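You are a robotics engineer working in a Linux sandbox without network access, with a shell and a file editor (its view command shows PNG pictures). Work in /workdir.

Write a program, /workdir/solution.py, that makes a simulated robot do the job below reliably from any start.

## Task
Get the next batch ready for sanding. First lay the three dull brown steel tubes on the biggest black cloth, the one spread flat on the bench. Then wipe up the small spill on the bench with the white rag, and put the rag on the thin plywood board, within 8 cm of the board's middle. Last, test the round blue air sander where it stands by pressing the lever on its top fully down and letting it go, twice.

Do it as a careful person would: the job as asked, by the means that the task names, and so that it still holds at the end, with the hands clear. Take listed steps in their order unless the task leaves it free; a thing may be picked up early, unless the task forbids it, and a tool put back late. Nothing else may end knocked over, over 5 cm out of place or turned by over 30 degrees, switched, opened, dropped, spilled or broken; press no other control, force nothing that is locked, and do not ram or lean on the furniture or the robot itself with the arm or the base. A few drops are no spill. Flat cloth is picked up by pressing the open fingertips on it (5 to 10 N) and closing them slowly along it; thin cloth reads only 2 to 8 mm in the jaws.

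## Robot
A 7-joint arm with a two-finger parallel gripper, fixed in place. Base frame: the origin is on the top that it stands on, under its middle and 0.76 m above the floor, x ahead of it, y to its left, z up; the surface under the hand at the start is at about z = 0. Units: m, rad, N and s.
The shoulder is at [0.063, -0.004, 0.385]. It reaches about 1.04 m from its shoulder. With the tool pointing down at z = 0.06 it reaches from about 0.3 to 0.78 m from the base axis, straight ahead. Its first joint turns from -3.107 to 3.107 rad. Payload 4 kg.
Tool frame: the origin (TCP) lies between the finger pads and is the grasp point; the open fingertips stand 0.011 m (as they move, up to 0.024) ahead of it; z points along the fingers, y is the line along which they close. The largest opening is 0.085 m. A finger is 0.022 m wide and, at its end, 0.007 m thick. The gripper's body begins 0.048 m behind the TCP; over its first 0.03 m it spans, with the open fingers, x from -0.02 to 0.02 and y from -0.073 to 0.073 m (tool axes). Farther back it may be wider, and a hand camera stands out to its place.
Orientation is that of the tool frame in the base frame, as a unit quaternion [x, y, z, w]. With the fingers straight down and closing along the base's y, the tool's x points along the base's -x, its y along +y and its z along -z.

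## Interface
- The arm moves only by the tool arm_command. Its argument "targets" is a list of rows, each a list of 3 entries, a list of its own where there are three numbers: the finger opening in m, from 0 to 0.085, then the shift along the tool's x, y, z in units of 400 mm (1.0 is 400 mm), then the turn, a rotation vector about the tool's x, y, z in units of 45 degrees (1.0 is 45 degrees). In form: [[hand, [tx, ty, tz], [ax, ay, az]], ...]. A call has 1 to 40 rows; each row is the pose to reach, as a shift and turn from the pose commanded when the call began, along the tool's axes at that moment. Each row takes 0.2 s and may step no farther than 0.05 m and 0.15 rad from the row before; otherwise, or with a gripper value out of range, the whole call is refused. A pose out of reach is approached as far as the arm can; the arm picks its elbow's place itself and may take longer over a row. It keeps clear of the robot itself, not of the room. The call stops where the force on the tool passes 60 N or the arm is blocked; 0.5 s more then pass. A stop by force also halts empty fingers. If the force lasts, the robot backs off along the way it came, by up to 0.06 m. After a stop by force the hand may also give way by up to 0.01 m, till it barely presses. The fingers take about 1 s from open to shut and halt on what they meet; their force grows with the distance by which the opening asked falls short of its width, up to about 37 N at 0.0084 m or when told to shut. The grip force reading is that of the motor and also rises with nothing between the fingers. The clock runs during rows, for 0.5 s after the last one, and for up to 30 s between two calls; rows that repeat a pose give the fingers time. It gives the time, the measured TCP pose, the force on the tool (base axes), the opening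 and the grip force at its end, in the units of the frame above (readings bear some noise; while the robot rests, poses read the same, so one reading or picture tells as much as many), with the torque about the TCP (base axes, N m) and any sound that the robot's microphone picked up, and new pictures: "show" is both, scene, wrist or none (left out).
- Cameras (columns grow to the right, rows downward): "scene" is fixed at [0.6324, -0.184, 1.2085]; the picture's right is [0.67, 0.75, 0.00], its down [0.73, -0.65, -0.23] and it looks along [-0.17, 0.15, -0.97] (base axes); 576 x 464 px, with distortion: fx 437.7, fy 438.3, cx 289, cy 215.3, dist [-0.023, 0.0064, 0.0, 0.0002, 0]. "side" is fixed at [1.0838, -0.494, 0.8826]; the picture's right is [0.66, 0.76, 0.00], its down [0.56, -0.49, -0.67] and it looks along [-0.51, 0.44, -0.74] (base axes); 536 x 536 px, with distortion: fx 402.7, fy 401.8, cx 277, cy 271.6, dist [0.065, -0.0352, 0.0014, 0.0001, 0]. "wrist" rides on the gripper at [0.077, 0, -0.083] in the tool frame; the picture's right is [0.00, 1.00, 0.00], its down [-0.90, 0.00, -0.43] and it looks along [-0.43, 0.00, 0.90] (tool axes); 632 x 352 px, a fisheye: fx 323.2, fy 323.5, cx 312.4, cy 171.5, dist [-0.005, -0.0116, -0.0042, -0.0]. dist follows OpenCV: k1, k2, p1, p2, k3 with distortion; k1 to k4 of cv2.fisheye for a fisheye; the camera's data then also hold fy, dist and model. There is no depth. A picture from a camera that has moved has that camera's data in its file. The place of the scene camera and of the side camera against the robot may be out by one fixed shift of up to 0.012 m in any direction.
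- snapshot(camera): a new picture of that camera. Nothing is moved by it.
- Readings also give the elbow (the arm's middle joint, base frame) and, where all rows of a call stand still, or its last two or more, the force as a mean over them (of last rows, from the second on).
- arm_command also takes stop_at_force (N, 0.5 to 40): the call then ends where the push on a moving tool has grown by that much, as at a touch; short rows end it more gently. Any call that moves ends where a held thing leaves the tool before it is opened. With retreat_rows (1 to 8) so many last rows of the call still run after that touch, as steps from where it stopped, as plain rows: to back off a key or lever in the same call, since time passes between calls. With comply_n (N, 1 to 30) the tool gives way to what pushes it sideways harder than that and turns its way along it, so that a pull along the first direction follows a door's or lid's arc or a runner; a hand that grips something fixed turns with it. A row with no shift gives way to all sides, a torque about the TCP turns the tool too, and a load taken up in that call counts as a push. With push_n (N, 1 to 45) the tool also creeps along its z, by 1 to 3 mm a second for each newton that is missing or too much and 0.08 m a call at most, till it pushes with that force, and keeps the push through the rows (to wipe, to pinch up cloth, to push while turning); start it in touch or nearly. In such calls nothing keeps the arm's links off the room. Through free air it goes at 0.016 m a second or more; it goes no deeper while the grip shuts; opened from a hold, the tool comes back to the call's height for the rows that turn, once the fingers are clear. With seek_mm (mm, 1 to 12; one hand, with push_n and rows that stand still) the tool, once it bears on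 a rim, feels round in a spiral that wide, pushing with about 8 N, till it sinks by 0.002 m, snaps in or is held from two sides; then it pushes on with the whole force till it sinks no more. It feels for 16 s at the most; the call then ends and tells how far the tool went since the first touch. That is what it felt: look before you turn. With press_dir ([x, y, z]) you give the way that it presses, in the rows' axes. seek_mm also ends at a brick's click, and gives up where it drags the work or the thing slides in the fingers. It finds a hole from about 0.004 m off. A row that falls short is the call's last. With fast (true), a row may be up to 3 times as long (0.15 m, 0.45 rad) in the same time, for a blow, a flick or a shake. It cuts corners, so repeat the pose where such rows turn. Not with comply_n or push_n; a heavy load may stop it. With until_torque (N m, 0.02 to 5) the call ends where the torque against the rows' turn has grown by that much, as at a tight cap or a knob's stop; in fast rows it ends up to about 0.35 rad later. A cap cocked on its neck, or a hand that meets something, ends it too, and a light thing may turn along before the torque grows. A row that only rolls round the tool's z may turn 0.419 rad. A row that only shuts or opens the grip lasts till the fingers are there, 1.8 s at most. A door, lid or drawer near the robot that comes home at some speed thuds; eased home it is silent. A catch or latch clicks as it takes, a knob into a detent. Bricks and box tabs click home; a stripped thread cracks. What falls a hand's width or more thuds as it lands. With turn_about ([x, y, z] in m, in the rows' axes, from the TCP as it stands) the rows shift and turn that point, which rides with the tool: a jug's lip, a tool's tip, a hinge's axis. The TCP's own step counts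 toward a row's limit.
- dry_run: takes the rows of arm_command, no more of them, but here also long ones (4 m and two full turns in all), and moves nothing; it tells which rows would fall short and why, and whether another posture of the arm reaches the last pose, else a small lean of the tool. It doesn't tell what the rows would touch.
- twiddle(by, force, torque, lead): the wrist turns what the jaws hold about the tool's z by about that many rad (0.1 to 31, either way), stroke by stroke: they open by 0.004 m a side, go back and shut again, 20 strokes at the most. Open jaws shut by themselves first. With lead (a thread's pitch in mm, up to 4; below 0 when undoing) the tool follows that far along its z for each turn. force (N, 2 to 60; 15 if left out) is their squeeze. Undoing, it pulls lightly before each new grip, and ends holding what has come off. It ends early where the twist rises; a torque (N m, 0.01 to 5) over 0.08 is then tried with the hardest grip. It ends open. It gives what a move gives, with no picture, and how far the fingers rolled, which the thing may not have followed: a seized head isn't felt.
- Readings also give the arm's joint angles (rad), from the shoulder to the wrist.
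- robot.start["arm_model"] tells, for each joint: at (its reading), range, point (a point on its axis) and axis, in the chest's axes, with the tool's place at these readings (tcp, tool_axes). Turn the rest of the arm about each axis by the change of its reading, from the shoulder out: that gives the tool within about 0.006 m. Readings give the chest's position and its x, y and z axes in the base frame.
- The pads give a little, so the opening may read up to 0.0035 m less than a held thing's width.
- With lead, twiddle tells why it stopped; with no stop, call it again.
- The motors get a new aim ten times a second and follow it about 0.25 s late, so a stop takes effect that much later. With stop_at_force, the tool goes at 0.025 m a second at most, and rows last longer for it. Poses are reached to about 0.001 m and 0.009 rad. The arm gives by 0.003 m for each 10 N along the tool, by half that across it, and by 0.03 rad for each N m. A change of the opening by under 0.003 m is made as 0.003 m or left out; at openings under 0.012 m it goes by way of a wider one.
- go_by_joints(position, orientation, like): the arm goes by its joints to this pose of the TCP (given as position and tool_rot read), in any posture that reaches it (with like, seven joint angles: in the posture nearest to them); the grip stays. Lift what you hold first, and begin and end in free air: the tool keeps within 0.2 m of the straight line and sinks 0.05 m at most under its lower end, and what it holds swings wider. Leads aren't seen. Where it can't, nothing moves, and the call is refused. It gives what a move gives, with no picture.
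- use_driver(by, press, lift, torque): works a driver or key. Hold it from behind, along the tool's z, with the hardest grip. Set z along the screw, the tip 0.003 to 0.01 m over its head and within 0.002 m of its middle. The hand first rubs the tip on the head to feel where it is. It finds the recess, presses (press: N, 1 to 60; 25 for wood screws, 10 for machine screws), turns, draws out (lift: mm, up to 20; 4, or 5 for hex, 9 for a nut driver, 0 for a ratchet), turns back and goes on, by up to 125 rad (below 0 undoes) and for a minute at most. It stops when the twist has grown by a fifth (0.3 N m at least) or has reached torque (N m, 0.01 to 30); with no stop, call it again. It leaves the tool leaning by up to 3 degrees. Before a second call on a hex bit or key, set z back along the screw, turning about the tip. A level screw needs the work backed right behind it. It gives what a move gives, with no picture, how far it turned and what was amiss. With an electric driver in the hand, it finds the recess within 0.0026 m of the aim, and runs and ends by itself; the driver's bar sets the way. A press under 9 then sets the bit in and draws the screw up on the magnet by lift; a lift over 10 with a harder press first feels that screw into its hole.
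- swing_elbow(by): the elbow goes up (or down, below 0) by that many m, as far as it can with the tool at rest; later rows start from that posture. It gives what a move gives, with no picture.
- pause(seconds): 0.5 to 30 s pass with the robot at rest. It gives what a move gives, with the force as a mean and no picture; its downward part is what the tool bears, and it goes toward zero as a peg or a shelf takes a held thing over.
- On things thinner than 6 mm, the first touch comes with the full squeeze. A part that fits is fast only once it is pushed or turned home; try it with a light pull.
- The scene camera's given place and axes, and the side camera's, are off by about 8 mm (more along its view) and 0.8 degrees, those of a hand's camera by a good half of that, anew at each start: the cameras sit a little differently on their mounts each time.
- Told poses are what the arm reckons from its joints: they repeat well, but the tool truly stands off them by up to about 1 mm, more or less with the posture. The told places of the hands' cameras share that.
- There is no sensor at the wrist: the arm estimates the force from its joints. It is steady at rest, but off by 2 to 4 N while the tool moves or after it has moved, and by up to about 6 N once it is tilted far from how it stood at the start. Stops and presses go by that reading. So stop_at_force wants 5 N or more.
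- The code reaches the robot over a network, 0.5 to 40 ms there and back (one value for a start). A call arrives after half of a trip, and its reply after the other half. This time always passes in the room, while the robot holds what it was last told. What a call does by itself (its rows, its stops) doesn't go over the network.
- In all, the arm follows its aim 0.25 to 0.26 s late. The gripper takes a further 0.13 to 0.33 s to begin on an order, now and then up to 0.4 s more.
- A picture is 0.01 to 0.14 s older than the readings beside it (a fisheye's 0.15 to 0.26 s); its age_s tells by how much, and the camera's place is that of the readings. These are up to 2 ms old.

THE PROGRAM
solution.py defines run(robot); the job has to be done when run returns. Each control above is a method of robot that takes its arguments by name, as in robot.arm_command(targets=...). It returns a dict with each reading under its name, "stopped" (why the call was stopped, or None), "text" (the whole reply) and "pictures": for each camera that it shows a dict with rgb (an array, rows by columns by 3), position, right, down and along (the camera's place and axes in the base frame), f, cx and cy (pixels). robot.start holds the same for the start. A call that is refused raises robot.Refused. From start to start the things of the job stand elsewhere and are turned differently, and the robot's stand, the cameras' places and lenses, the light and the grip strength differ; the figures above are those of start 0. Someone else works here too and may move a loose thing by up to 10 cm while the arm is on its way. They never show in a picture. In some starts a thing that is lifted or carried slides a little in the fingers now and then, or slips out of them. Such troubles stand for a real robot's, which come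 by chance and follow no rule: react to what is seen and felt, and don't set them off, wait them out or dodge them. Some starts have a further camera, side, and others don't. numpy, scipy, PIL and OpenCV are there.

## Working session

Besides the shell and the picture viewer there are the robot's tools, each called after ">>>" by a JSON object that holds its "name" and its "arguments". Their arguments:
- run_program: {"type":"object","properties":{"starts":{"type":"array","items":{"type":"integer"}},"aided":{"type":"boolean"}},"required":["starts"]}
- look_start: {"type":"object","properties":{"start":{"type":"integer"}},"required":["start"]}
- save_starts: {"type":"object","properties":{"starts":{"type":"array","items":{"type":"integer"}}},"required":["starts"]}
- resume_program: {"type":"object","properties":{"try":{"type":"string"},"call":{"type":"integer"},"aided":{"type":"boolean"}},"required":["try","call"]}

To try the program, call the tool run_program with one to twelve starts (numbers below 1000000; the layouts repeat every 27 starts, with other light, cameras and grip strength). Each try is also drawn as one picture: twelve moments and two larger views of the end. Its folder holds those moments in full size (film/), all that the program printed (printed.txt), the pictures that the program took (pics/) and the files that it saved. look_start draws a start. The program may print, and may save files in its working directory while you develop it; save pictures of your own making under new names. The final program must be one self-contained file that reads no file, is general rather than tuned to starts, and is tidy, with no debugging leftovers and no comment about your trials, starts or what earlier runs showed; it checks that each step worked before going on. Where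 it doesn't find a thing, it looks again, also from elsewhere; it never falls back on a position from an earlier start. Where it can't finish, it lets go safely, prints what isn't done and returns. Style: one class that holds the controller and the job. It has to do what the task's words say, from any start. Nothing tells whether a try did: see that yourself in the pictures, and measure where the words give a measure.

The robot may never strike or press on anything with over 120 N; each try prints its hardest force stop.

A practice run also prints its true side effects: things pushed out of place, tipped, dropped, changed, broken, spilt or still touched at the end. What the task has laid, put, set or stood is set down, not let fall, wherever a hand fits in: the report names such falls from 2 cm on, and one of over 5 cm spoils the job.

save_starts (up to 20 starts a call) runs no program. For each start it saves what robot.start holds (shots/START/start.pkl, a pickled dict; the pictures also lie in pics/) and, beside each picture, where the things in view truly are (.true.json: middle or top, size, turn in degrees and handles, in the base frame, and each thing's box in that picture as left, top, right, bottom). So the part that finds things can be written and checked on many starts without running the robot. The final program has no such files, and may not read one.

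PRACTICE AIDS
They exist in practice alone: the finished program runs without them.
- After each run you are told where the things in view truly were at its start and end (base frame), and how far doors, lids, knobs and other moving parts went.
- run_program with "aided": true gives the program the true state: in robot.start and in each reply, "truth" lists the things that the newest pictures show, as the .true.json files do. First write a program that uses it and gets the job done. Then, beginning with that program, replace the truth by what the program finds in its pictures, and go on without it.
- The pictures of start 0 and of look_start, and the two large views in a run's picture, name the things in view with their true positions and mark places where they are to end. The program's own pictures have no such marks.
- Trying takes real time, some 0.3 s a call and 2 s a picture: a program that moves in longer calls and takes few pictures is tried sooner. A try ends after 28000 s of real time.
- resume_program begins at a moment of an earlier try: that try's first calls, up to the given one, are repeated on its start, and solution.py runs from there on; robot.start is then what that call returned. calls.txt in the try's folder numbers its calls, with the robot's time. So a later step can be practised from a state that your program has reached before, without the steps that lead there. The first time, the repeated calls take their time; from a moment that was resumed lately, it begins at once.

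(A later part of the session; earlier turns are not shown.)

```bash
cd /workdir; cat dev/parts/a_head.py dev/parts/b_cam.py dev/parts/c_find.py
```

```text
"""Gets a sanding bench ready: tubes onto the cloth, spill wiped, rag onto the board, sander tested."""

import cv2
import numpy as np
from scipy import ndimage
from scipy.spatial.transform import Rotation

UP = np.array([0.0, 0.0, 1.0])
DOWN = Rotation.from_rotvec([np.pi, 0.0, 0.0])

# The robot, in its base frame.
SHOULDER = np.array([0.06, 0.0, 0.385])
HAND_LENGTH = 0.3095
WRIST_RANGE = (0.255, 0.728)
PLATE = np.array([[-0.10, -0.125, 0.065], [0.122, 0.225, 0.102]])
FOOT, FOOT_RADIUS = np.array([0.0, 0.0]), 0.125
MAST = np.array([-0.06, 0.17])
WIDE_OPEN = 0.085
FINGER_WIDTH, FINGER_THICKNESS = 0.022, 0.007
ROLL_LIMIT = 2.2
HAND_OUTLINE = np.array(
    [[x * i, y * k, z] for x, y, z in ((0.014, 0.036, -0.012), (0.02, 0.062, -0.05), (0.02, 0.073, -0.08),
                                      (0.038, 0.04, -0.07), (0.042, 0.042, -0.15))
     for i in (-1, 1) for k in (-1, 0, 1)]
    + [[x, y, -0.08] for x in (0.06, 0.105) for y in (-0.06, -0.03, 0.0, 0.03, 0.06)])

# The things of the job.
TUBE_COUNT = 3
TUBE_LENGTH, TUBE_RADIUS = 0.32, 0.0065
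BOARD_TOP = 0.009
RAG_WHITE = np.array([0.985, 0.988, 1.027])
SANDER_SKIRT_HEIGHT = 0.035
LEVER_PAD_HEIGHT, LEVER_TRAVEL = 0.113, 0.014

# How they are handled.
TOUCH_FORCE, PINCH_FORCE, WIPE_FORCE, LEVER_FORCE_LIMIT = 6.0, 7.0, 8.0, 50.0
TUBE_OPENING, RAG_OPENING = 0.028, 0.06
TUBE_DRAG_LIFT, TUBE_LIFT, TUBE_HIGH_LIFT = 0.008, 0.04, 0.14
RAG_LIFT, TRAVEL_HEIGHT = 0.18, 0.18
RAKE_GAP = 0.03
CLOTH_MARGIN, GRAZE_DEPTH = 0.05, 0.0015
RAG_TOLERANCE = 0.05
WIPE_RADIUS = 0.052
SMEAR_CELL, SMEAR_RANGE, DRY_AREA = 0.002, 0.135, 6e-5

# The map of the bench: a grid of cells seen from above.
CELL = 0.004
MAP_ORIGIN = np.array([-0.40, -1.12])
MAP_SHAPE = (420, 560)
FIRST_SURVEY = [(-0.9, 0.45), (0.0, 0.6), (0.9, 0.5)]
WIDE_SURVEY = [(-1.4, 0.45), (-0.6, 0.62), (-0.2, 0.35), (0.15, 0.8), (0.7, 0.7), (1.3, 0.42)]


class BenchJob:
    """The arm's controller, its sight and the job."""

    def __init__(self, robot):
        self.robot = robot
        self.reading = robot.start
        self.pos = np.array(robot.start["position"], float)
        self.rot = Rotation.from_quat(robot.start["tool_rot"])
        self.opening = WIDE_OPEN
        self.camera_shift = {name: np.zeros(3) for name in robot.start["pictures"]}
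        self.camera_gain = {name: np.ones(3) for name in robot.start["pictures"]}
        self.grid = MAP_ORIGIN + CELL * np.moveaxis(np.indices(MAP_SHAPE), 0, -1)
        self.cloth = np.zeros(MAP_SHAPE, bool)
        self.clutter = np.zeros(MAP_SHAPE, bool)
        self.things = {}
        self.tubes = []
        self.missed_grasps = []
        self.rag_shape = None
        self.wet_place = None
        self.wiped = []

    # ------------------------------------------------------------------ geometry

    @staticmethod
    def at_height(xy, z):
        xy = np.asarray(xy, float)[..., :2]
        return np.concatenate([xy, np.full(xy.shape[:-1] + (1,), z)], axis=-1)

    @staticmethod
    def heading(angle):
        return np.stack([np.cos(angle), np.sin(angle)], axis=-1)

    @staticmethod
    def angle_of(vector):
        return np.arctan2(vector[..., 1], vector[..., 0])

    @staticmethod
    def wrap(angle, period=2 * np.pi):
        return (angle + period / 2) % period - period / 2

    @staticmethod
    def radius_of(points):
        return np.linalg.norm(np.asarray(points)[..., :2] - SHOULDER[:2], axis=-1)

    @staticmethod
    def yaw(angle):
        return Rotation.from_rotvec(np.multiply.outer(angle, UP))

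    def turned(self, shape, angle):
        """Flat points turned about the origin, once for each angle."""
        return (shape[:, :1] * self.heading(angle)[..., None, :]
                + shape[:, 1:] * self.heading(angle + np.pi / 2)[..., None, :])

    @staticmethod
    def combinations(*values):
        return [axis.ravel() for axis in np.meshgrid(*values, indexing="ij")]

    @staticmethod
    def lookup(layer, points):
        """The values of a map layer at these places."""
        cells = (np.asarray(points)[..., :2] - MAP_ORIGIN) / CELL
        values = ndimage.map_coordinates(np.asarray(layer, np.float32), cells.reshape(-1, 2).T,
                                         order=1, mode="nearest")
        return values.reshape(cells.shape[:-1])

    @staticmethod
    def distance_to(mask):
        """A map layer of the distance to the nearest marked cell, up to 1 m."""
        cells = cv2.distanceTransform((~mask).astype(np.uint8), cv2.DIST_L2, 5)
        return np.minimum(cells * CELL, 1.0)

    def grown(self, mask, margin):
        return self.distance_to(mask) <= margin

    def without_specks(self, mask, radius):
        return self.grown(~self.grown(~mask, radius), radius)

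    def without_gaps(self, mask, radius):
        return ~self.without_specks(~mask, radius)

    @staticmethod
    def hull(mask):
        filled = np.zeros(mask.shape, np.uint8)
        if mask.any():
            cv2.fillConvexPoly(filled, cv2.convexHull(cv2.findNonZero(mask.astype(np.uint8))), 1)
        return filled > 0

    @staticmethod
    def patches(mask, least, most, cell=CELL):
        """The connected parts of a mask whose area lies in this range."""
        count, labels, stats, _ = cv2.connectedComponentsWithStats(mask.astype(np.uint8))
        return [labels == k for k in range(1, count)
                if least <= stats[k, cv2.CC_STAT_AREA] * cell ** 2 <= most]

    def along_tube(self, centre, angle, count=17):
        steps = np.linspace(-0.5, 0.5, count)[:, None] * TUBE_LENGTH
        return np.asarray(centre)[..., None, :] + steps * self.heading(angle)[..., None, :]

    def distance_to_tube(self, points, tube):
        """How far these places are from a tube's axis."""
        axis = self.heading(tube["angle"])
        offset = np.asarray(points)[..., :2] - tube["centre"]
        along = np.clip(offset @ axis, -TUBE_LENGTH / 2, TUBE_LENGTH / 2)
        return np.linalg.norm(offset - along[..., None] * axis, axis=-1)

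    # ------------------------------------------------------------------ cameras

    @staticmethod
    def project(view, points):
        """The pixels at which a view shows these points; far outside for those it can't show."""
        offset = np.asarray(points, float) - view["position"]
        x, y, z = offset @ view["right"], offset @ view["down"], offset @ view["along"]
        k = view.get("dist", np.zeros(5))
        if view.get("model") == "fisheye":
            radius = np.hypot(x, y) + 1e-12
            angle = np.arctan2(radius, z)
            t = angle * angle
            scale = angle * (1 + t * (k[0] + t * (k[1] + t * (k[2] + t * k[3])))) / radius
            u, v, ahead = x * scale, y * scale, angle < 1.4
        else:
            a, b = x / np.maximum(z, 1e-3), y / np.maximum(z, 1e-3)
            t = np.minimum(a * a + b * b, 1.5)
            scale = 1 + t * (k[0] + t * (k[1] + t * k[4]))
            u = a * scale + 2 * k[2] * a * b + k[3] * (t + 2 * a * a)
            v = b * scale + 2 * k[3] * a * b + k[2] * (t + 2 * b * b)
            ahead = z > 0.05
        pixels = np.stack([view["f"] * u + view["cx"],
                           view.get("fy", view["f"]) * v + view["cy"]], axis=-1)
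        return np.where(ahead[..., None], pixels, -9999.0).astype(np.float32)

    def joint_places(self):
        """Where the arm's joints are now."""
        model = self.robot.start["arm_model"]
        points, axes = np.array(model["point"], float), np.array(model["axis"], float)
        for k, turn in enumerate(np.subtract(self.reading["joint angles"], model["at"])):
            rotation = Rotation.from_rotvec(axes[k] * turn)
            points[k:] = points[k] + rotation.apply(points[k:] - points[k])
            axes[k:] = rotation.apply(axes[k:])
        return points + self.reading["chest position"]

    def robot_cover(self, view):
        """The pixels of a view that the robot, or the rag in its hand, may hide."""
        cover = np.zeros(view["rgb"].shape[:2], np.uint8)
        pos, rot = self.measured_pose()

        def box(corners, place=lambda points: points):
            points = np.stack(self.combinations(*np.linspace(*corners, 4).T), axis=-1)
            pixels = self.project(view, place(points))
            pixels = pixels[pixels[:, 0] > -9000].astype(np.int32)
            if len(pixels):
                cv2.fillConvexPoly(cover, cv2.convexHull(pixels), 1)

        def rod(start, end, radius, count=24):
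            points = np.linspace(start, end, count)
            for point, pixel in zip(points, self.project(view, points)):
                offset = point - view["position"]
                depth = np.linalg.norm(offset) if view["name"] == "wrist" else offset @ view["along"]
                if pixel[0] > -9000:
                    cv2.circle(cover, pixel.astype(int).tolist(), int(view["f"] * radius / depth), 1, -1)

        box(PLATE + [[-0.015, -0.015, 0.0], [0.015, 0.015, 0.0]])
        rod(self.at_height(FOOT, 0.0), self.at_height(FOOT, 0.02), FOOT_RADIUS - 0.02)
        rod(self.at_height(MAST, 0.1), self.at_height(MAST, 1.0), 0.05)
        rod(self.at_height(SHOULDER, 0.1), SHOULDER, 0.07)
        if view["name"] == "wrist":
            gap, tip = self.reading["width"] / 2, self.tip_ahead(self.reading["width"])
            for side in ([1, 1, 1], [1, -1, 1]):
                for corners in ([[-0.014, gap - 0.003, tip - 0.05], [0.014, gap + 0.016, tip + 0.002]],
                                [[-0.02, min(gap, 0.025), -0.065], [0.022, gap + 0.036, tip - 0.036]],
                                [[-0.02, 0.03, -0.075], [0.018, 0.075, -0.045]]):
                    box(np.multiply(corners, side), lambda points: pos + rot.apply(points))
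            if self.rag_shape is not None:
                cover |= self.held_rag_in(view, self.project(view, pos + rot.apply([0.0, 0.0, tip + 0.01])))
            rows, columns = np.indices(cover.shape)
            cover[np.hypot(columns - view["cx"], rows - view["cy"]) > view["f"]] = 1
        else:
            joints = self.joint_places()
            rod(joints[1], joints[3], 0.10)
            rod(joints[3], joints[5], 0.10)
            rod(joints[5], pos + rot.apply([0, 0, -0.04]), 0.09)
            rod(pos + rot.apply([0.08, -0.06, -0.1]), pos + rot.apply([0.08, 0.06, -0.1]), 0.05)
            if self.rag_shape is not None:
                rod(pos - 0.07 * UP, pos - 0.11 * UP, 0.11)
        return cover > 0

    @staticmethod
    def held_rag_in(view, pinch):
        """The pixels of the pale thing that hangs from the pinch in a view of the hand camera."""
        light, red, yellow = cv2.split(cv2.GaussianBlur(view["lab"], (0, 0), 1.5))
        _, labels = cv2.connectedComponents(((light > 45) & (red < 9) & (yellow < 0.4 * light)).astype(np.uint8))
        rows, columns = np.indices(labels.shape)
        near = labels[np.hypot(columns - pinch[0], rows - pinch[1]) < 45]
        rag = ndimage.binary_fill_holes(np.isin(labels, near[near > 0]))
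        return cv2.dilate(rag.astype(np.uint8), np.ones((41, 41), np.uint8))

    def as_view(self, name, picture):
        """A picture with its camera's place corrected, its colours and what the robot hides."""
        view = dict(picture, name=name, tool=self.measured_pose()[1])
        shift = self.camera_shift[name]
        view["position"] = picture["position"] + (view["tool"].apply(shift) if name == "wrist" else shift)
        view["lab"] = self.balanced_colours(view)
        view["free"] = (~self.robot_cover(view)).astype(np.uint8)
        return view

    def balanced_colours(self, view):
        rgb = np.clip(view["rgb"] * self.camera_gain[view["name"]] / 255, 0, 1)
        return cv2.cvtColor(rgb.astype(np.float32), cv2.COLOR_RGB2Lab)

    def sample(self, view, places, z):
        """The Lab colours that a view shows at a grid of places, and whether it shows them."""
        pixels = self.project(view, self.at_height(places, z))
        lab = cv2.remap(view["lab"], pixels, None, cv2.INTER_LINEAR, borderMode=cv2.BORDER_REPLICATE)
        seen = cv2.remap(view["free"], pixels, None, cv2.INTER_NEAREST) > 0
        slant = np.linalg.norm(places - view["position"][:2], axis=-1) / (view["position"][2] - z)
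        return lab, seen & (slant < 1.8)

    def from_above(self, view):
        """A view laid on the map: lightness, redness, yellowness and the cells that it shows."""
        if "map" not in view:
            lab, seen = self.sample(view, self.grid, 0.006)
            view["map"] = (*cv2.split(cv2.GaussianBlur(lab, (0, 0), 0.7)), seen)
        return view["map"]

    def sharpness(self, view, places):
        """A weight for what a view shows of these places: more for near and steep sight."""
        distance = np.linalg.norm(self.at_height(places, 0.0) - view["position"], axis=-1)
        return (view["f"] / 400) ** 2 * view["position"][2] / distance ** 3

    def calibrate_hand_camera(self, views):
        """Finds how the hand camera sits on its mount from the outline of the open finger pads."""
        shade = np.mean([np.log(view["rgb"].mean(axis=2) + 15) for view in views], axis=0)
        shade = cv2.GaussianBlur(shade, (0, 0), 0.8)
        x, y, z = FINGER_WIDTH / 2, WIDE_OPEN / 2, self.tip_ahead(WIDE_OPEN)
        edges = (([x, y + 0.0013, z - 0.024], [x, y + 0.0013, z], [1, 0, 0]),
                 ([x, y, z], [-x, y, z], [0, 0, 1]),
                 ([-x, y, z], [-x, y, z - 0.02], [-1, 0, 0]))
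        pairs = np.array([[(np.linspace(start, end, 12)[1:-1] + reach * np.array(outward)) * [1, side, 1]
                           for start, end, outward in edges for side in (-1, 1)]
                          for reach in (-0.0014, 0.0014)]).reshape(2, -1, 3)
        pos, rot = self.measured_pose()
        best = np.zeros(3)
        for span, count in ((0.0132, 23), (0.001, 9)):
            shifts = best + np.stack(self.combinations(*[np.linspace(-span, span, count)] * 3), axis=-1)
            pixels = self.project(views[-1], pos + (pairs - shifts[:, None, None]) @ rot.as_matrix().T)
            values = ndimage.map_coordinates(shade, [pixels[..., 1], pixels[..., 0]], order=1, mode="nearest")
            best = shifts[np.tanh((values[:, 1] - values[:, 0]) / 0.6).mean(axis=1).argmax()]
        self.camera_shift["wrist"] += best
        for view in views:
            view["position"] = view["position"] + view["tool"].apply(best)

    def calibrate_colours(self, name, views):
        """Takes the colour cast out of a camera, with the rag as its white card."""
        views = [view for view in views if view["name"] == name]
        inner = ~self.grown(~self.mask_of("rag"), 0.02)
        lab = np.concatenate([np.dstack(self.from_above(view)[:3])[inner & self.colours(view)[0]] for view in views])
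        lab = lab[lab[:, 0] < 92]
        if len(lab) > 100:
            white = cv2.cvtColor(np.median(lab, axis=0)[None, None], cv2.COLOR_Lab2RGB)[0, 0]
            self.camera_gain[name] *= RAG_WHITE * white.mean() / white
            for view in views:
< truncated lines 314-441 >
...  def find_cloth(self, views):
        """The broadest stretch of even blue-black on the bench; no cells if there is none."""
        smooth = [[cv2.medianBlur(cv2.blur(layer, (3, 3)), 5) for layer in self.from_above(view)[:3]] for view in views]
        seen = [self.from_above(view)[3] for view in views]
        for limit in np.arange(-7.0, 2.5, 1.0):
            dark = self.vote(views, [(light < 50) & (np.abs(red) < 7) & (yellow < limit) for light, red, yellow in smooth])
            depth = self.distance_to(~self.without_gaps(dark, 0.016))
            if depth.max() > 0.14:
                break
        else:
            return np.zeros(MAP_SHAPE, bool)
        middle = self.grown(depth == depth.max(), 0.12)
        voters, masks = [], []
        for view, (light, red, yellow), shown in zip(views, smooth, seen):
            if shown[middle].mean() > 0.25:
                level, tint, cast = (np.median(layer[middle & shown]) for layer in (light, red, yellow))
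                voters.append(view)
                masks.append((light > 0.55 * level) & (light < 1.45 * level) & (np.abs(red - tint) < 2.5)
                             & (np.abs(yellow - cast) < 2.8))
        cloth = self.without_specks(self.vote(voters, masks) & self.grown(middle, 0.37), 0.008)
        cloth = self.without_specks(self.without_gaps(cloth, 0.016), 0.04)
        return max(self.patches(cloth, 0.0, 9.0), key=lambda patch: patch[middle].sum(), default=cloth)

    def find_clutter(self, views):
        """Everything that is to be left alone and kept clear of."""
        clutter = self.vote(views, [self.without_gaps(np.logical_or(*self.colours(view)), 0.006) for view in views])
        for name in ("board", "rag", "spill"):
            clutter &= ~self.grown(self.mask_of(name), 0.016)
        return self.without_specks(clutter, 0.016) | self.grown(self.mask_of("sander"), 0.02)

    def mask_of(self, name):
        return self.things[name]["mask"] if name in self.things else np.zeros(MAP_SHAPE, bool)

    def trace_tube(self, view, centre, angle, slack=0.006):
        """Follows a light core between dark edges near this line; a tube, if it has a tube's length."""
        along, across = np.arange(-0.36, 0.361, 0.002), np.arange(-0.04, 0.0405, 0.001)
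        length, middle = round(TUBE_LENGTH / 0.002), len(across) // 2
        for attempt in range(3):
            axis, normal = self.heading(angle), self.heading(angle + np.pi / 2)
            lab, seen = self.sample(view, centre + along[:, None, None] * axis + across[:, None] * normal, TUBE_RADIUS)
            shade = cv2.blur(np.log(lab[..., 0] + 8), (3, 7))
            edges = ndimage.minimum_filter1d(shade, 4, axis=1)
            band = ndimage.uniform_filter1d(shade, 11, axis=1)
            core = shade - np.maximum(np.roll(edges, 6, axis=1), np.roll(edges, -7, axis=1))
            ground = np.minimum(np.roll(band, 14, axis=1), np.roll(band, -14, axis=1))
            against_pale = (ground - band - 0.2) * (ground > np.log(56))
            strength = np.maximum(core, against_pale) * seen
            if attempt == 2:
                break
            offsets, slopes = self.combinations(*((np.arange(-slack, slack + 1e-4, 0.001), np.arange(-0.08, 0.081, 0.008))
                                                  if attempt == 0 else
                                                  (np.arange(-0.002, 0.0021, 0.0005), np.arange(-0.014, 0.015, 0.002))))
            rows = np.flatnonzero(np.abs(along) < (0.24 if attempt == 0 else TUBE_LENGTH / 2))[::3]
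            columns = middle + (offsets[:, None] + slopes[:, None] * along[rows]) / 0.001
            level = ndimage.gaussian_filter1d(np.sqrt(np.clip(strength, 0, 1)), 1.5, axis=1)
            best = ndimage.map_coordinates(level, np.broadcast_arrays(rows, columns), order=1).sum(axis=1).argmax()
            line = np.clip(np.round(middle + (offsets[best] + slopes[best] * along) / 0.001), 0, 2 * middle).astype(int)
            rows = np.arange(len(along))
            evidence = (np.clip(strength[rows, line] / 0.16, 0, 1) - 0.5) * seen[rows, line]
            slide = along[(np.convolve(evidence, np.ones(length), "same") - np.abs(along)).argmax()]
            centre = centre + slide * axis + (offsets[best] + slopes[best] * slide) * normal
            angle += np.arctan(slopes[best])
        present, shown = strength[:, middle - 2:middle + 3].max(axis=1) > 0.08, seen[:, middle]
        body = shown & (np.abs(along) < TUBE_LENGTH / 2 - 0.006)
        if body.sum() < 0.3 * length or present[body].mean() < 0.85:
            return None
        ends = [shown & (np.abs(side * along - TUBE_LENGTH / 2 - 0.04) < 0.028) for side in (-1, 1)]
        overrun = [present[end].mean() for end in ends if end.sum() > 4]
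        _, red, yellow = np.median(lab[body, middle], axis=0)
        sides = np.median(np.linalg.norm((lab[body, middle + 13] - lab[body, middle - 13]) * [0.5, 1, 1], axis=1))
        score = (body.sum() / length * (0.4 + 0.3 * len(overrun)) * (1 - 0.85 * np.mean(overrun or [0]))
                 * np.interp(yellow, [0.5, 4, 15, 22], [0, 1, 1, 0]) * np.interp(red, [-2, 1, 9, 14], [0, 1, 1, 0])
                 * np.interp(np.median(strength[body, middle]), [0.08, 0.35], [0.2, 1])
                 * np.interp(present[body].mean(), [0.85, 0.97], [0.3, 1]) * np.interp(sides, [4, 9], [1, 0.6]))
        if score < 0.15:
            return None
        return {"centre": centre, "angle": angle, "score": score, "weight": score ** 2 * self.sharpness(view, centre)}

    def sight_along_tube(self, view, tube, slack):
        """Corrects a tube's place from close by, as the band that changes most across; None if it isn't there."""
        along, across = np.arange(-0.28, 0.281, 0.002), np.arange(-0.06, 0.0601, 0.0005)
        axis, normal = self.heading(tube["angle"]), self.heading(tube["angle"] + np.pi / 2)
        places = tube["centre"] + along[:, None, None] * axis + across[:, None] * normal
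        lab, seen = self.sample(view, places, TUBE_RADIUS)
        looks = cv2.GaussianBlur(np.dstack([np.log(lab[..., 0] + 8), 0.02 * lab[..., 1:]]), (0, 0), 1.2)
        change = np.sqrt(np.minimum(np.linalg.norm(np.gradient(looks, axis=1), axis=-1), 0.06))
        band = ndimage.uniform_filter1d(np.where(seen, change, 0.08), 31, axis=1)
        seen = ndimage.minimum_filter1d(seen, 31, axis=1)
        strength = (band - np.minimum(np.roll(band, 40, axis=1), np.roll(band, -40, axis=1))) * seen
        body = np.flatnonzero((np.abs(along) < TUBE_LENGTH / 2) & seen[:, len(across) // 2])
        if len(body) < 30:
            return None
        lever = along - along[body].mean()
        offsets, slopes = self.combinations(np.arange(-slack, slack + 1e-4, 0.0005), np.linspace(-6, 6, 31) * slack)
        columns = (offsets[:, None] + slopes[:, None] * lever - across[0]) / 0.0005
        values = ndimage.map_coordinates(strength, np.broadcast_arrays(np.arange(len(along)), columns), order=1)
        best = np.argmax(values[:, body].sum(axis=1) * (1 - 0.3 * np.abs(slopes)))
        level = np.percentile(values[best, body], 30)
        if level < 0.06 or abs(offsets[best]) > slack - 0.0004:
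            return None
        shown = ndimage.map_coordinates(seen, [np.arange(len(along)), columns[best]], order=0)
        evidence = (np.clip(values[best] / level, 0, 1) - 0.5) * shown
        cover = np.convolve(evidence, np.ones(round(TUBE_LENGTH / 0.002) + 1), "same")
        row = np.argmax(cover - 50 * np.abs(along))
        return {"centre": tube["centre"] + along[row] * axis + (offsets[best] + slopes[best] * lever[row]) * normal,
                "angle": tube["angle"] + slopes[best]}

    def tubes_in(self, view):
        """The dull tubes that a view shows."""
        shown = self.grid[self.from_above(view)[3]]
        if not len(shown):
            return []
        cell = 0.0025
        places = np.stack(np.meshgrid(*(np.arange(low, high, cell) for low, high in zip(shown.min(0), shown.max(0))),
                                      indexing="ij"), axis=-1)
        lab, _ = self.sample(view, places, TUBE_RADIUS)
        shade = np.clip(110 * np.log((lab[..., 0] + 8) / 12), 0, 255).astype(np.uint8)
        lines = cv2.createLineSegmentDetector().detect(shade)[0]
        lines = [] if lines is None else list(places[0, 0] + cell * lines.reshape(-1, 2, 2)[..., ::-1])
        lines += [self.along_tube(tube["centre"], tube["angle"], 2) for tube in self.tubes]
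        allowed = self.from_above(view)[3] & ~self.grown(self.clutter, 0.012)
        tubes = []
        for start, end in sorted(lines, key=lambda line: -np.linalg.norm(line[1] - line[0])):
            points = np.linspace(start, end, 7)
            if np.linalg.norm(end - start) < 0.06:
                break
            if self.lookup(allowed, points).mean() < 0.6 \
                    or any(self.distance_to_tube(points, tube).max() < 0.012 for tube in tubes):
                continue
            tube = self.trace_tube(view, points[3], self.angle_of(end - start), slack=0.009)
            if tube and all(self.tube_gap(tube, other) > 0.008 for other in tubes):
                tubes.append(tube)
        return tubes

    def tube_gap(self, tube, other):
        """How far one sighting of a tube lies from another."""
        return np.median(self.distance_to_tube(self.along_tube(tube["centre"], tube["angle"]), other))

    def shows(self, view, tube):
        return self.lookup(self.from_above(view)[3], self.along_tube(tube["centre"], tube["angle"])).mean() > 0.75

    def update_tubes(self, views):
        """Replaces what is known of the tubes by what these views agree on; hidden ones are kept."""
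        sightings = [dict(tube, views={k}) for k, view in enumerate(views) for tube in self.tubes_in(view)]
        merged = []
        for sighting in sorted(sightings, key=lambda tube: -tube["weight"]):
            same = [tube for tube in merged
                    if not tube["views"] & sighting["views"] and self.tube_gap(sighting, tube) < 0.025]
            if same:
                tube = min(same, key=lambda tube: self.tube_gap(sighting, tube))
                tube["views"] |= sighting["views"]
                tube["score"] += sighting["score"]
            else:
                merged.append(sighting)
        tubes = []
        for tube in merged:
            tube["score"] /= 0.5 + sum(k in tube["views"] or self.shows(view, tube) for k, view in enumerate(views))
            known = [old["score"] for old in self.tubes if self.tube_gap(tube, old) < 0.025]
            tube["score"] = max([tube["score"]] + known)
            if tube["score"] > 0.22 and self.radius_of(tube["centre"]) < 1.15:
                tubes.append(tube)
        self.tubes = tubes + [old for old in self.tubes if not any(self.shows(view, old) for view in views)
                              and all(self.tube_gap(old, tube) >= 0.025 for tube in tubes)]

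    def find_lever_pad(self, view, near):
        """The middle of the pale square pad on the sander's lever, or None."""
        cell = 0.001
        places = near + cell * (np.moveaxis(np.indices((261, 261)), 0, -1) - 130)
        lab, seen = self.sample(view, places, LEVER_PAD_HEIGHT)
        light, red, yellow = cv2.split(cv2.GaussianBlur(lab, (0, 0), 1.0))
        blue = ndimage.binary_opening(seen & (yellow < -13) & (red < -0.35 * yellow))
        if blue.sum() * cell ** 2 < 0.00015:
            return None
        grey = light * (ndimage.binary_dilation(seen, iterations=10) & (np.abs(red) < 8) & (np.abs(yellow) < 13))
        plateau = cv2.erode(grey, cv2.getStructuringElement(cv2.MORPH_ELLIPSE, (21, 21)))
        plateau[ndimage.distance_transform_edt(~blue) * cell > 0.06] = 0
        if plateau.max() < 45:
            return None
        bright = ndimage.binary_opening(grey > 0.85 * plateau.max(), iterations=3)
        patch = max(self.patches(bright, 0.0, 1.0, cell), key=lambda part: plateau[part].max())
        depth = ndimage.distance_transform_edt(patch) * cell
        return places[depth > depth.max() - 0.002].mean(axis=0) if 0.011 < depth.max() < 0.026 else None

    def find_smears(self, view, place):
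        """The sharp-edged, yellowish spots that a view shows on the bare bench around this place."""
        offsets = SMEAR_CELL * (np.moveaxis(np.indices((181, 181)), 0, -1) - 90)
        radius = np.linalg.norm(offsets, axis=-1)
        lab, seen = self.sample(view, place + offsets, 0.0)
        light, red, yellow = cv2.split(cv2.GaussianBlur(lab, (0, 0), 0.8))
        pale = self.without_specks(self.colours(view)[0], 0.016)
        things = self.clutter | self.mask_of("board") | self.hull(self.cloth) | pale
        bare = ndimage.binary_erosion(seen, iterations=4) & (self.lookup(self.distance_to(things), place + offsets) > 0.022)
        if not bare.any():
            return np.empty((0, 2))
        glow = light + yellow - 0.6 * red
        ground = self.local_median(glow, bare, 61)
        wet = np.zeros_like(bare)
        for spot in self.patches(glow > ground + 9, 2e-5, 1.0, SMEAR_CELL):
            rim = ndimage.binary_dilation(spot, iterations=5) & ~ndimage.binary_dilation(spot, iterations=2)
            brighter, yellower = (np.median(layer[spot]) - np.median(layer[rim]) for layer in (glow, yellow))
            if (bare & (radius < SMEAR_RANGE))[spot].mean() > 0.7 and brighter > 9 and yellower > 3:
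                wet |= spot
        return (place + offsets)[wet]

    def refit_board(self, views):
        """Fits the board's known outline to what shows of it beside the rag and the arm."""
        board = self.things["board"]
        evidence = np.zeros(MAP_SHAPE)
        for view in views:
            pale, wood = self.colours(view)
            shown = self.from_above(view)[3] & ~self.grown(self.without_gaps(pale, 0.03), 0.004)
            evidence += shown * np.where(wood & ~self.clutter, 1.0, -1.0) * self.sharpness(view, board["centre"])
        evidence = np.tanh(2 * evidence).astype(np.float32)
        shape = self.grid[::2, ::2][board["mask"][::2, ::2]] - board["centre"]
        best = np.zeros(3)
        for reach, turn, count in ((0.12, 0.6, 13), (0.016, 0.08, 9)):
            moves = best + np.stack(self.combinations(*(np.linspace(-r, r, count) for r in (reach, reach, turn))), axis=-1)
            points = board["centre"] + moves[:, None, :2] + self.turned(shape, moves[:, 2])
            fit = self.lookup(evidence, points).mean(axis=1) - np.linalg.norm(moves * [0.6, 0.6, 0.05], axis=1)
            best, outline = moves[fit.argmax()], points[fit.argmax()]
        mask = np.zeros(MAP_SHAPE, bool)
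        mask[tuple(np.clip(np.round((outline - MAP_ORIGIN) / CELL), 0, np.subtract(MAP_SHAPE, 1)).astype(int).T)] = True
        support = self.lookup(evidence, outline)
        if np.linalg.norm(best[:2]) > 0.012 and (support > 0.3).mean() > 0.2 and (support < -0.3).mean() < 0.15:
            self.things["board"] = dict(board, centre=board["centre"] + best[:2], mask=self.hull(mask))
```

```bash
cd /workdir; sed -n 150,179p dev/parts/b_cam.py; sed -n 1,106p dev/parts/c_find.py
```

```text
        lab = np.concatenate([np.dstack(self.from_above(view)[:3])[inner & self.colours(view)[0]] for view in views])
        lab = lab[lab[:, 0] < 92]
        if len(lab) > 100:
            white = cv2.cvtColor(np.median(lab, axis=0)[None, None], cv2.COLOR_Lab2RGB)[0, 0]
            self.camera_gain[name] *= RAG_WHITE * white.mean() / white
            for view in views:
                view["lab"] = self.balanced_colours(view)
                del view["map"]

    def calibrate_fixed_camera(self, name, views):
        """Shifts a fixed camera till its views of the bench agree with the hand camera's."""
        def mosaic(camera):
            chosen = [view for view in views if view["name"] == camera]
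            weights = [self.from_above(view)[3] * self.sharpness(view, self.grid) ** 2 for view in chosen]
            total = np.sum(weights, axis=0)
            yellow = sum(weight * self.from_above(view)[2] for weight, view in zip(weights, chosen))
            yellow = yellow / np.maximum(total, 1e-9)
            detail = cv2.GaussianBlur(yellow, (0, 0), 1.5) - cv2.GaussianBlur(yellow, (0, 0), 4)
            return (detail * ~self.grown(total == 0, 0.03)).astype(np.float32)

        reach = 14
        match = cv2.matchTemplate(mosaic("wrist"), mosaic(name)[reach:-reach, reach:-reach], cv2.TM_CCORR_NORMED)
        if match.max() > 0.15:
            shift = self.at_height((np.array(np.unravel_index(match.argmax(), match.shape)) - reach) * CELL, 0.0)
            self.camera_shift[name] += shift
            for view in views:
                if view["name"] == name:
                    view["position"] = view["position"] + shift
                    del view["map"]

    # ------------------------------------------------------------------ finding things

    def colours(self, view):
        """The cells of a view that are pale like the rag, stained as it may be by now, and those like wood."""
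        light, red, yellow, seen = self.from_above(view)
        bench = seen & (red > 4) & (yellow < 1.4 * red + 2) & (yellow > 0)
        level = np.median(light[bench]) if bench.sum() > 300 else 33.0
        bright = seen & (light > 1.25 * level + 9)
        pale = bright & (np.abs(red) < 9) & (yellow > -17) & (yellow < 20)
        if self.wiped:
            stained = bright & (red < 12) & (yellow > 1.5 * red) & (yellow < 0.35 * (light + 16)) & ~self.clutter
            pale = self.without_gaps(pale | self.without_specks(pale | stained, 0.006), 0.012)
        wood = seen & ~pale & (light > 1.2 * level + 5) & (yellow >= 20) & (yellow > 1.6 * red)
        return pale, wood

    @staticmethod
    def local_median(values, valid, size):
        """The median round each cell of values between 0 and 127, counting invalid cells as typical."""
        filled = np.where(valid, values, np.median(values[valid]) if valid.any() else 0.0)
        return cv2.medianBlur(np.clip(2 * filled, 0, 255).astype(np.uint8), size) / 2

    def describe(self, view, mask):
        """A patch of a view as a thing: its middle, its area and how well it is seen."""
        rim = self.grown(mask, 0.02) & ~self.grown(mask, 0.008)
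        centre = self.grid[mask].mean(axis=0)
        whole = self.from_above(view)[3][rim].mean()
        return {"centre": centre, "mask": mask, "rim": rim, "whole": whole, "area": mask.sum() * CELL ** 2,
                "radius": self.distance_to(~mask).max(),
                "score": whole ** 4 * np.sqrt(self.sharpness(view, centre))}

    def boards_in(self, view):
        """Broad patches of wood."""
        wood = self.without_specks(self.without_gaps(self.colours(view)[1], 0.006), 0.02)
        cores = self.patches(~self.grown(~wood, 0.052), 0.001, 0.03)
        return [self.describe(view, wood & self.grown(core, 0.078)) for core in cores]

    def rags_in(self, view):
        """Pale patches of a rag's size that lie on the bench and aren't striped like a pile of tubes."""
        light = self.from_above(view)[0]
        pale = ndimage.binary_fill_holes(self.without_gaps(self.colours(view)[0], 0.006))
        slopes = np.stack(np.gradient(light), axis=-1)
        found = []
        for mask in self.patches(self.without_specks(pale, 0.012), 0.007, 0.07):
            rag = self.describe(view, mask)
            inner = slopes[~self.grown(~mask, 0.012)]
            weak, strong = np.linalg.eigvalsh(inner.T @ inner)
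            pile = strong > 5 * weak and (self.clutter[mask].mean() > 0.3 or not self.clutter.any())
            if not pile and rag["whole"] > 0.55 and rag["radius"] > 0.028:
                rag["score"] *= np.interp(rag["area"], [0.007, 0.025], [0.1, 1.0])
                found.append(rag)
        return found

    def spills_in(self, view):
        """Small, compact, orange-brown patches that stand alone on the bench."""
        light, red, yellow, seen = self.from_above(view)
        glow = light + yellow - 0.6 * red
        excess = glow - self.local_median(glow, seen, 41)
        found = []
        for mask in self.patches(self.without_specks(self.without_gaps(seen & (excess > 16), 0.006), 0.009), 0.0007, 0.007):
            hue = np.median(red[mask]) / max(np.median(yellow[mask]), 1.0)
            if not (0.33 < hue < 0.66 and np.median(yellow[mask]) > 18):
                continue
            spill = self.describe(view, mask)
            bench = (np.abs(excess) < 14) & (red > 0) & (glow < np.median(glow[mask]) - 14)
            if bench[spill["rim"]].mean() > 0.8 and spill["whole"] > 0.8 and spill["area"] < 9 * spill["radius"] ** 2:
                spill["score"] *= (np.interp(hue, [0.33, 0.43], [0.2, 1.0])
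                                   * np.interp(spill["area"], [0.0007, 0.002, 0.004, 0.007], [0.3, 1.0, 1.0, 0.1]))
                found.append(spill)
        return found

    def sanders_in(self, view):
        """Strongly blue patches or rings of the size of the sander's skirt."""
        lab, seen = self.sample(view, self.grid, SANDER_SKIRT_HEIGHT)
        light, red, yellow = cv2.split(cv2.GaussianBlur(lab, (0, 0), 0.7))
        blue = seen & (yellow < np.interp(light, [25, 45], [-13, -17])) & (red < -0.35 * yellow) & (light > 15) & (light < 75)
        blue = np.any([np.zeros_like(blue)] + self.patches(blue, 0.00015, 0.02), axis=0)
        found = []
        for patch in self.patches(self.grown(blue, 0.02), 0.004, 0.04):
            sander = self.describe(view, self.hull(patch & blue))
            if 0.0012 < sander["area"] < 0.02:
                sander["score"] *= (np.interp(np.percentile(-yellow[patch & blue], 80), [17, 26], [0.05, 1.0])
                                    * np.interp(sander["area"], [0.0012, 0.003], [0.3, 1.0]))
                found.append(sander)
        return found

    def find(self, name, views, near=None):
        """The best sighting of a thing at the place on which most views agree, or None."""
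        detect = {"board": self.boards_in, "rag": self.rags_in,
                  "spill": self.spills_in, "sander": self.sanders_in}[name]
        centre, radius = (SHOULDER[:2], 1.05) if near is None else (near, 0.22)
        sightings = [thing for view in views for thing in detect(view)
                     if np.linalg.norm(thing["centre"] - centre) < radius]
        if not sightings:
            return None
        self.things[name] = max(sightings, key=lambda thing: thing["score"] + sum(
            other["score"] for other in sightings if np.linalg.norm(other["centre"] - thing["centre"]) < 0.05))
        return self.things[name]

    def vote(self, views, masks):
        """The cells that are marked in most of the views that show them."""
        weights = [self.from_above(view)[3] * self.sharpness(view, self.grid) for view in views]
        return sum(weight * (mask - 0.5) for weight, mask in zip(weights, masks)) > 0

    def find_cloth(self, views):
        """The broadest stretch of even blue-black on the bench; no cells if there is none."""
        smooth = [[cv2.medianBlur(cv2.blur(layer, (3, 3)), 5) for layer in self.from_above(view)[:3]] for view in views]
```

```bash
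cd /workdir; cat dev/parts/d_move.py dev/parts/g_sander.py
```

```text
    # ------------------------------------------------------------------ moving

    def measured_pose(self):
        return np.array(self.reading["position"], float), Rotation.from_quat(self.reading["tool_rot"])

    @staticmethod
    def tip_ahead(opening):
        """How far the fingertips stand ahead of the TCP: they swing on links as they close."""
        return np.sqrt(0.0572 ** 2 - (opening / 2 - 0.006) ** 2) - 0.033

    def tip_drop(self, axes, opening):
        """How far the lowest corner of the fingertips lies under the TCP, given the tool's axes."""
        extent = [FINGER_WIDTH / 2, opening / 2 + FINGER_THICKNESS, self.tip_ahead(opening)]
        return np.abs(axes[..., 2, :]) @ extent

    @staticmethod
    def wrist_distance(pos, pointing):
        return np.linalg.norm(pos - HAND_LENGTH * pointing - SHOULDER, axis=-1)

    def allows(self, pos, rot):
        """Whether the arm reaches a pose with its hand clear of the bench and of its own stand."""
        hand = pos + rot.apply(HAND_OUTLINE)
        outside = np.maximum(PLATE[0] * [1, 1, -1] - hand, hand - PLATE[1])
        return (WRIST_RANGE[0] < self.wrist_distance(pos, rot.apply(UP)) < WRIST_RANGE[1] + 0.003
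                and abs(self.to_polar(pos, rot)[5]) < ROLL_LIMIT
                and hand[:, 2].min() > 0.008
                and np.linalg.norm(np.maximum(outside, 0), axis=1).min() > 0.018
                and self.radius_of(hand).min() > 0.09
                and np.linalg.norm(hand[:, :2] - MAST, axis=1).min() > 0.08)

    def to_polar(self, pos, rot):
        """A pose as the arm sees it: azimuth, radius, height, the tool's two leans and its roll."""
        azimuth = self.angle_of(pos - SHOULDER)
        local = self.yaw(-azimuth) * rot
        pointing = local.apply(UP)
        axis = np.cross(pointing, UP)
        size = np.linalg.norm(axis)
        lean = axis / max(size, 1e-9) * np.arctan2(size, -pointing[2])
        roll = (Rotation.from_rotvec(-lean) * local * DOWN.inv()).as_rotvec()[2]
        return np.array([azimuth, self.radius_of(pos), pos[2], lean[0], -lean[1], roll])

    def from_polar(self, polar):
        azimuth, radius, height, sideways, outward, roll = polar
        return (self.at_height(SHOULDER[:2] + radius * self.heading(azimuth), height),
                self.yaw(azimuth) * Rotation.from_rotvec([sideways, -outward, 0.0]) * self.yaw(roll) * DOWN)

    def hand_yaw(self):
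        polar = self.to_polar(self.pos, self.rot)
        return polar[0] + polar[5]

    def tips_at(self, place, height, yaw, reserve=0.035):
        """The pose that has the shut fingertips here, leaning as little as the arm's reach allows."""
        azimuth, radius = self.angle_of(place - SHOULDER[:2]), self.radius_of(place)
        for outward in np.arange(np.interp(radius, [0.22, 0.42], [-0.36, 0.0]), 1.2, 0.02):
            rot = self.from_polar([azimuth, radius, height, 0.0, outward, yaw - azimuth])[1]
            pos = self.at_height(place, height) - self.tip_ahead(0.0) * rot.apply(UP)
            if self.wrist_distance(pos, rot.apply(UP)) < WRIST_RANGE[1] - reserve:
                break
        return pos, rot

    def viewpoint(self, place, distance):
        """A pose from which the hand camera looks down on a place."""
        azimuth, radius = self.angle_of(place - SHOULDER[:2]), self.radius_of(place)
        for outward in np.arange(np.interp(radius, [0.1, 0.3, 0.6], [-0.3, 0.05, 0.3]), 1.3, 0.03):
            rot = self.from_polar([azimuth, radius, 0.0, 0.0, outward, 0.0])[1]
            pos = self.at_height(place, 0.0) - rot.apply(distance * np.array([-0.35, 0.0, 0.937]) + [0.077, 0.0, -0.083])
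            if self.wrist_distance(pos, rot.apply(UP)) < WRIST_RANGE[1] - 0.035:
                break
        return pos, rot

    def route(self, corners, step=0.045):
        """The rows of a way through polar poses, swinging round the base."""
        poses = []
        for start, end in zip(corners, corners[1:]):
            count = 1
            while True:
                leg = [self.from_polar(polar) for polar in np.linspace(start, end, count + 1)]
                excess = max(max(np.linalg.norm(b[0] - a[0]) / step, (a[1].inv() * b[1]).magnitude() / 0.14)
                             for a, b in zip(leg, leg[1:]))
                excess = max(excess, np.abs(end - start).max() / count / 0.2)
                if excess <= 1:
                    break
                count = int(np.ceil(count * excess))
            poses += leg[1:]
        return poses

    def send(self, poses, opening=None, **options):
        """Moves through these poses, a row each; False if the arm stopped or fell short."""
        openings = np.broadcast_to(self.opening if opening is None else opening, len(poses))
        for first in range(0, len(poses), 40):
            part = list(zip(poses, openings))[first:first + 40]
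            back = self.rot.inv()
            rows = [[float(width), (back.apply(pos - self.pos) / 0.4).tolist(),
                     ((back * rot).as_rotvec() / (np.pi / 4)).tolist()] for (pos, rot), width in part]
            self.reading = self.robot.arm_command(targets=rows, **options)
            (self.pos, self.rot), self.opening = part[-1]
            pos, rot = self.measured_pose()
            cut_short = bool(self.reading["stopped"]) or "out of reach" in self.reading["text"]
            unloaded = np.linalg.norm(self.reading["wrist_force"]) < 5
            if cut_short or "push_n" in options or (unloaded and np.linalg.norm(pos - self.pos) > 0.002):
                self.pos = pos
            if (cut_short or unloaded) and (rot * self.rot.inv()).magnitude() > 0.02:
                self.rot = rot
            if cut_short:
                return False
        return True

    def glide(self, pos, step=0.03, rest=0, **options):
        """Moves in a straight line, and stays there for some rows."""
        count = max(1, int(np.ceil(np.linalg.norm(pos - self.pos) / step)))
        points = list(np.linspace(self.pos, pos, count + 1)[1:]) + [pos] * rest
        return self.send([(point, self.rot) for point in points], **options)

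    def touch(self, pos):
        """Feels its way towards a position; True if it met something."""
        self.glide(pos, step=0.004, stop_at_force=TOUCH_FORCE)
        return bool(self.reading["stopped"])

    def set_opening(self, opening):
        return self.send([(self.pos, self.rot)] * 2, opening)

    def travel(self, pos, rot, opening=None):
        """Backs out of where the hand is, goes to a pose over everything on the bench, and settles."""
        start, end = self.to_polar(self.pos, self.rot), self.to_polar(pos, rot)
        leaving = [start]
        if self.pos[2] < 0.09:
            leaving.append(self.to_polar(self.pos - 0.03 * self.rot.apply(UP) + 0.03 * UP, self.rot))
        corners = [leaving[-1]]
        if np.linalg.norm((pos - self.pos)[:2]) > 0.12:
            for polar in (leaving[-1], end):
                if polar[2] < TRAVEL_HEIGHT - 0.02:
                    corners.append(np.r_[polar[0], polar[1] - 0.1 * max(polar[4], 0), TRAVEL_HEIGHT, polar[3:]])
        out, way = self.route(leaving, 0.03), self.route(corners + [end]) + [(pos, rot)]
        opening = self.opening if opening is None else opening
        arrived = self.send(out + way, [self.opening] * len(out) + [opening] * len(way))
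        joints = self.reading["joint angles"]
        twisted = joints[5] < 0 or abs(joints[2]) > 1.5 or abs(joints[4]) > 2.0
        if not self.reading["stopped"] and (twisted or not arrived) and min(self.pos[2], pos[2]) > 0.17:
            return self.change_posture(pos, rot) or arrived
        return arrived

    def change_posture(self, pos, rot):
        """Goes to a pose by the joints, in the plain elbow-up posture."""
        polar = self.to_polar(pos, rot)
        try:
            self.reading = self.robot.go_by_joints(position=pos.tolist(), orientation=rot.as_quat().tolist(),
                                                   like=[float(polar[0]), 0.4, 0.0, 1.8, 0.0, 0.9, float(polar[5])])
        except self.robot.Refused:
            return False
        self.pos, self.rot = self.measured_pose() if self.reading["stopped"] else (pos, rot)
        return not self.reading["stopped"]

    # ------------------------------------------------------------------ looking

    def picture(self, camera):
        return self.robot.snapshot(camera=camera)["pictures"][camera]

    def hand_view(self):
        return self.as_view("wrist", self.picture("wrist"))

    def all_views(self):
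        return [self.as_view(name, self.picture(name)) for name in self.camera_shift]

    def survey(self, stops):
        """Views of every camera with the hand over places given by their azimuth and radius."""
        if self.angle_of(self.pos - SHOULDER) > 0:
            stops = stops[::-1]
        views = []
        for azimuth, radius in stops:
            self.travel(*self.viewpoint(SHOULDER[:2] + radius * self.heading(azimuth), 0.58), WIDE_OPEN)
            views += self.all_views()
        return views

    def map_bench(self):
        """Looks the bench over, calibrates the cameras and finds the things of the job."""
        first = [self.as_view(name, picture) for name, picture in self.robot.start["pictures"].items()]
        views = self.survey(FIRST_SURVEY)
        self.calibrate_hand_camera([view for view in first + views if view["name"] == "wrist"])
        for name in self.camera_shift.keys() - {"wrist"}:
            self.calibrate_fixed_camera(name, views)
        self.take_stock(views)
        if len(self.things) < 4 or len(self.tubes) < TUBE_COUNT or not self.cloth.any():
            self.take_stock(views + self.survey(WIDE_SURVEY))

    def take_stock(self, views):
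        self.find("rag", views)
        for name in self.camera_gain:
            self.calibrate_colours(name, views)
        for name in ("board", "rag", "spill", "sander"):
            self.find(name, views)
        self.cloth = self.find_cloth(views)
        self.clutter = self.find_clutter(views)
        self.update_tubes(views)

    def inspect(self, name, distance):
        """Takes a close look at a thing, and searches for it if it is no longer there."""
        for _ in range(3):
            if name in self.things:
                place = self.things[name]["centre"]
                self.travel(*self.viewpoint(place, distance), WIDE_OPEN)
                thing = self.find(name, [self.hand_view()], near=place)
                if thing and (thing["whole"] > 0.95 or np.linalg.norm(thing["centre"] - place) < 0.03):
                    return thing
                if thing or self.find(name, self.all_views(), near=place):
                    continue
            if not self.find(name, self.survey(WIDE_SURVEY)):
                return None
        return self.things.get(name)

    # ------------------------------------------------------------------ the sander

    def hover_over_lever(self):
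        """Brings the shut fingertips over the lever's pad; the pose in which they just touch it, or None."""
        sander = self.inspect("sander", 0.38)
        if sander is None:
            return None
        place = self.find_lever_pad(self.hand_view(), sander["centre"])
        place = sander["centre"] if place is None else place
        for _ in range(3):
            pos, rot = self.tips_at(place, LEVER_PAD_HEIGHT, self.angle_of(place - SHOULDER[:2]))
            self.travel(pos - 0.05 * rot.apply(UP), rot, 0.0)
            pad = self.find_lever_pad(self.hand_view(), place)
            if pad is None:
                return None
            if np.linalg.norm(pad - place) < 0.012:
                return self.at_height(pos[:2] + pad - place, LEVER_PAD_HEIGHT + self.tip_drop(rot.as_matrix(), 0.0))
            place = pad
        return None

    def press_lever(self, top):
        """Presses the lever till it yields no more and lets it go; True if it went all the way."""
        self.glide(top + 0.008 * UP, step=0.02, rest=1)
        idle = self.reading["wrist_force"][2]
        self.glide(top - (LEVER_TRAVEL - 0.003) * UP, step=0.003, stop_at_force=15.0)
        clicked, bottomed = "click" in self.reading["text"], False
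        for _ in range(14):
            height = self.reading["position"][2]
            moving = self.glide(self.pos - 0.003 * UP, step=0.0016)
            clicked |= "click" in self.reading["text"]
            depth, force = top[2] - self.reading["position"][2], self.reading["wrist_force"][2] - idle
            stalled = height - self.reading["position"][2] < 0.0007 and force > 10
            bottomed = (stalled or force > LEVER_FORCE_LIMIT) and (clicked or abs(depth - LEVER_TRAVEL) < 0.004)
            if bottomed or not moving or force > LEVER_FORCE_LIMIT or depth > LEVER_TRAVEL + 0.008:
                break
        self.glide(top + 0.022 * UP, step=0.007, rest=2)
        return bottomed

    def test_sander(self):
        presses = 0
        for _ in range(5):
            top = self.hover_over_lever()
            while top is not None and presses < 2 and self.press_lever(top):
                presses += 1
            if presses == 2:
                return True
        return False

    # ------------------------------------------------------------------ the job

    def withdraw(self):
        """Sets down whatever the hand still holds and lifts the hand clear."""
        if self.opening == 0 and self.reading["width"] > 0.0006:
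            self.touch(self.at_height(self.pos, 0.02))
            self.set_opening(0.04)
        self.rag_shape = None
        polar = self.to_polar(self.pos, self.rot)
        self.travel(*self.from_polar([polar[0], np.clip(polar[1], 0.38, 0.6), 0.32, 0.0, 0.0, polar[5]]))

    def run(self):
        steps = [("laying the three dull tubes on the black cloth", self.lay_tubes),
                 ("wiping up the spill", self.wipe_spill),
                 ("putting the rag on the plywood board", self.put_rag_on_board),
                 ("making sure that the bench is dry and the tubes are in place", self.check_work),
                 ("pressing the sander's lever twice", self.test_sander)]
        try:
            self.map_bench()
            while steps and steps[0][1]():
                steps.pop(0)
        except self.robot.Refused as refusal:
            print(f"The robot refused a move: {refusal}")
        self.withdraw()
        print("Not done: " + "; ".join(name for name, _ in steps) if steps else "The job is done.")


def run(robot):
    BenchJob(robot).run()
```

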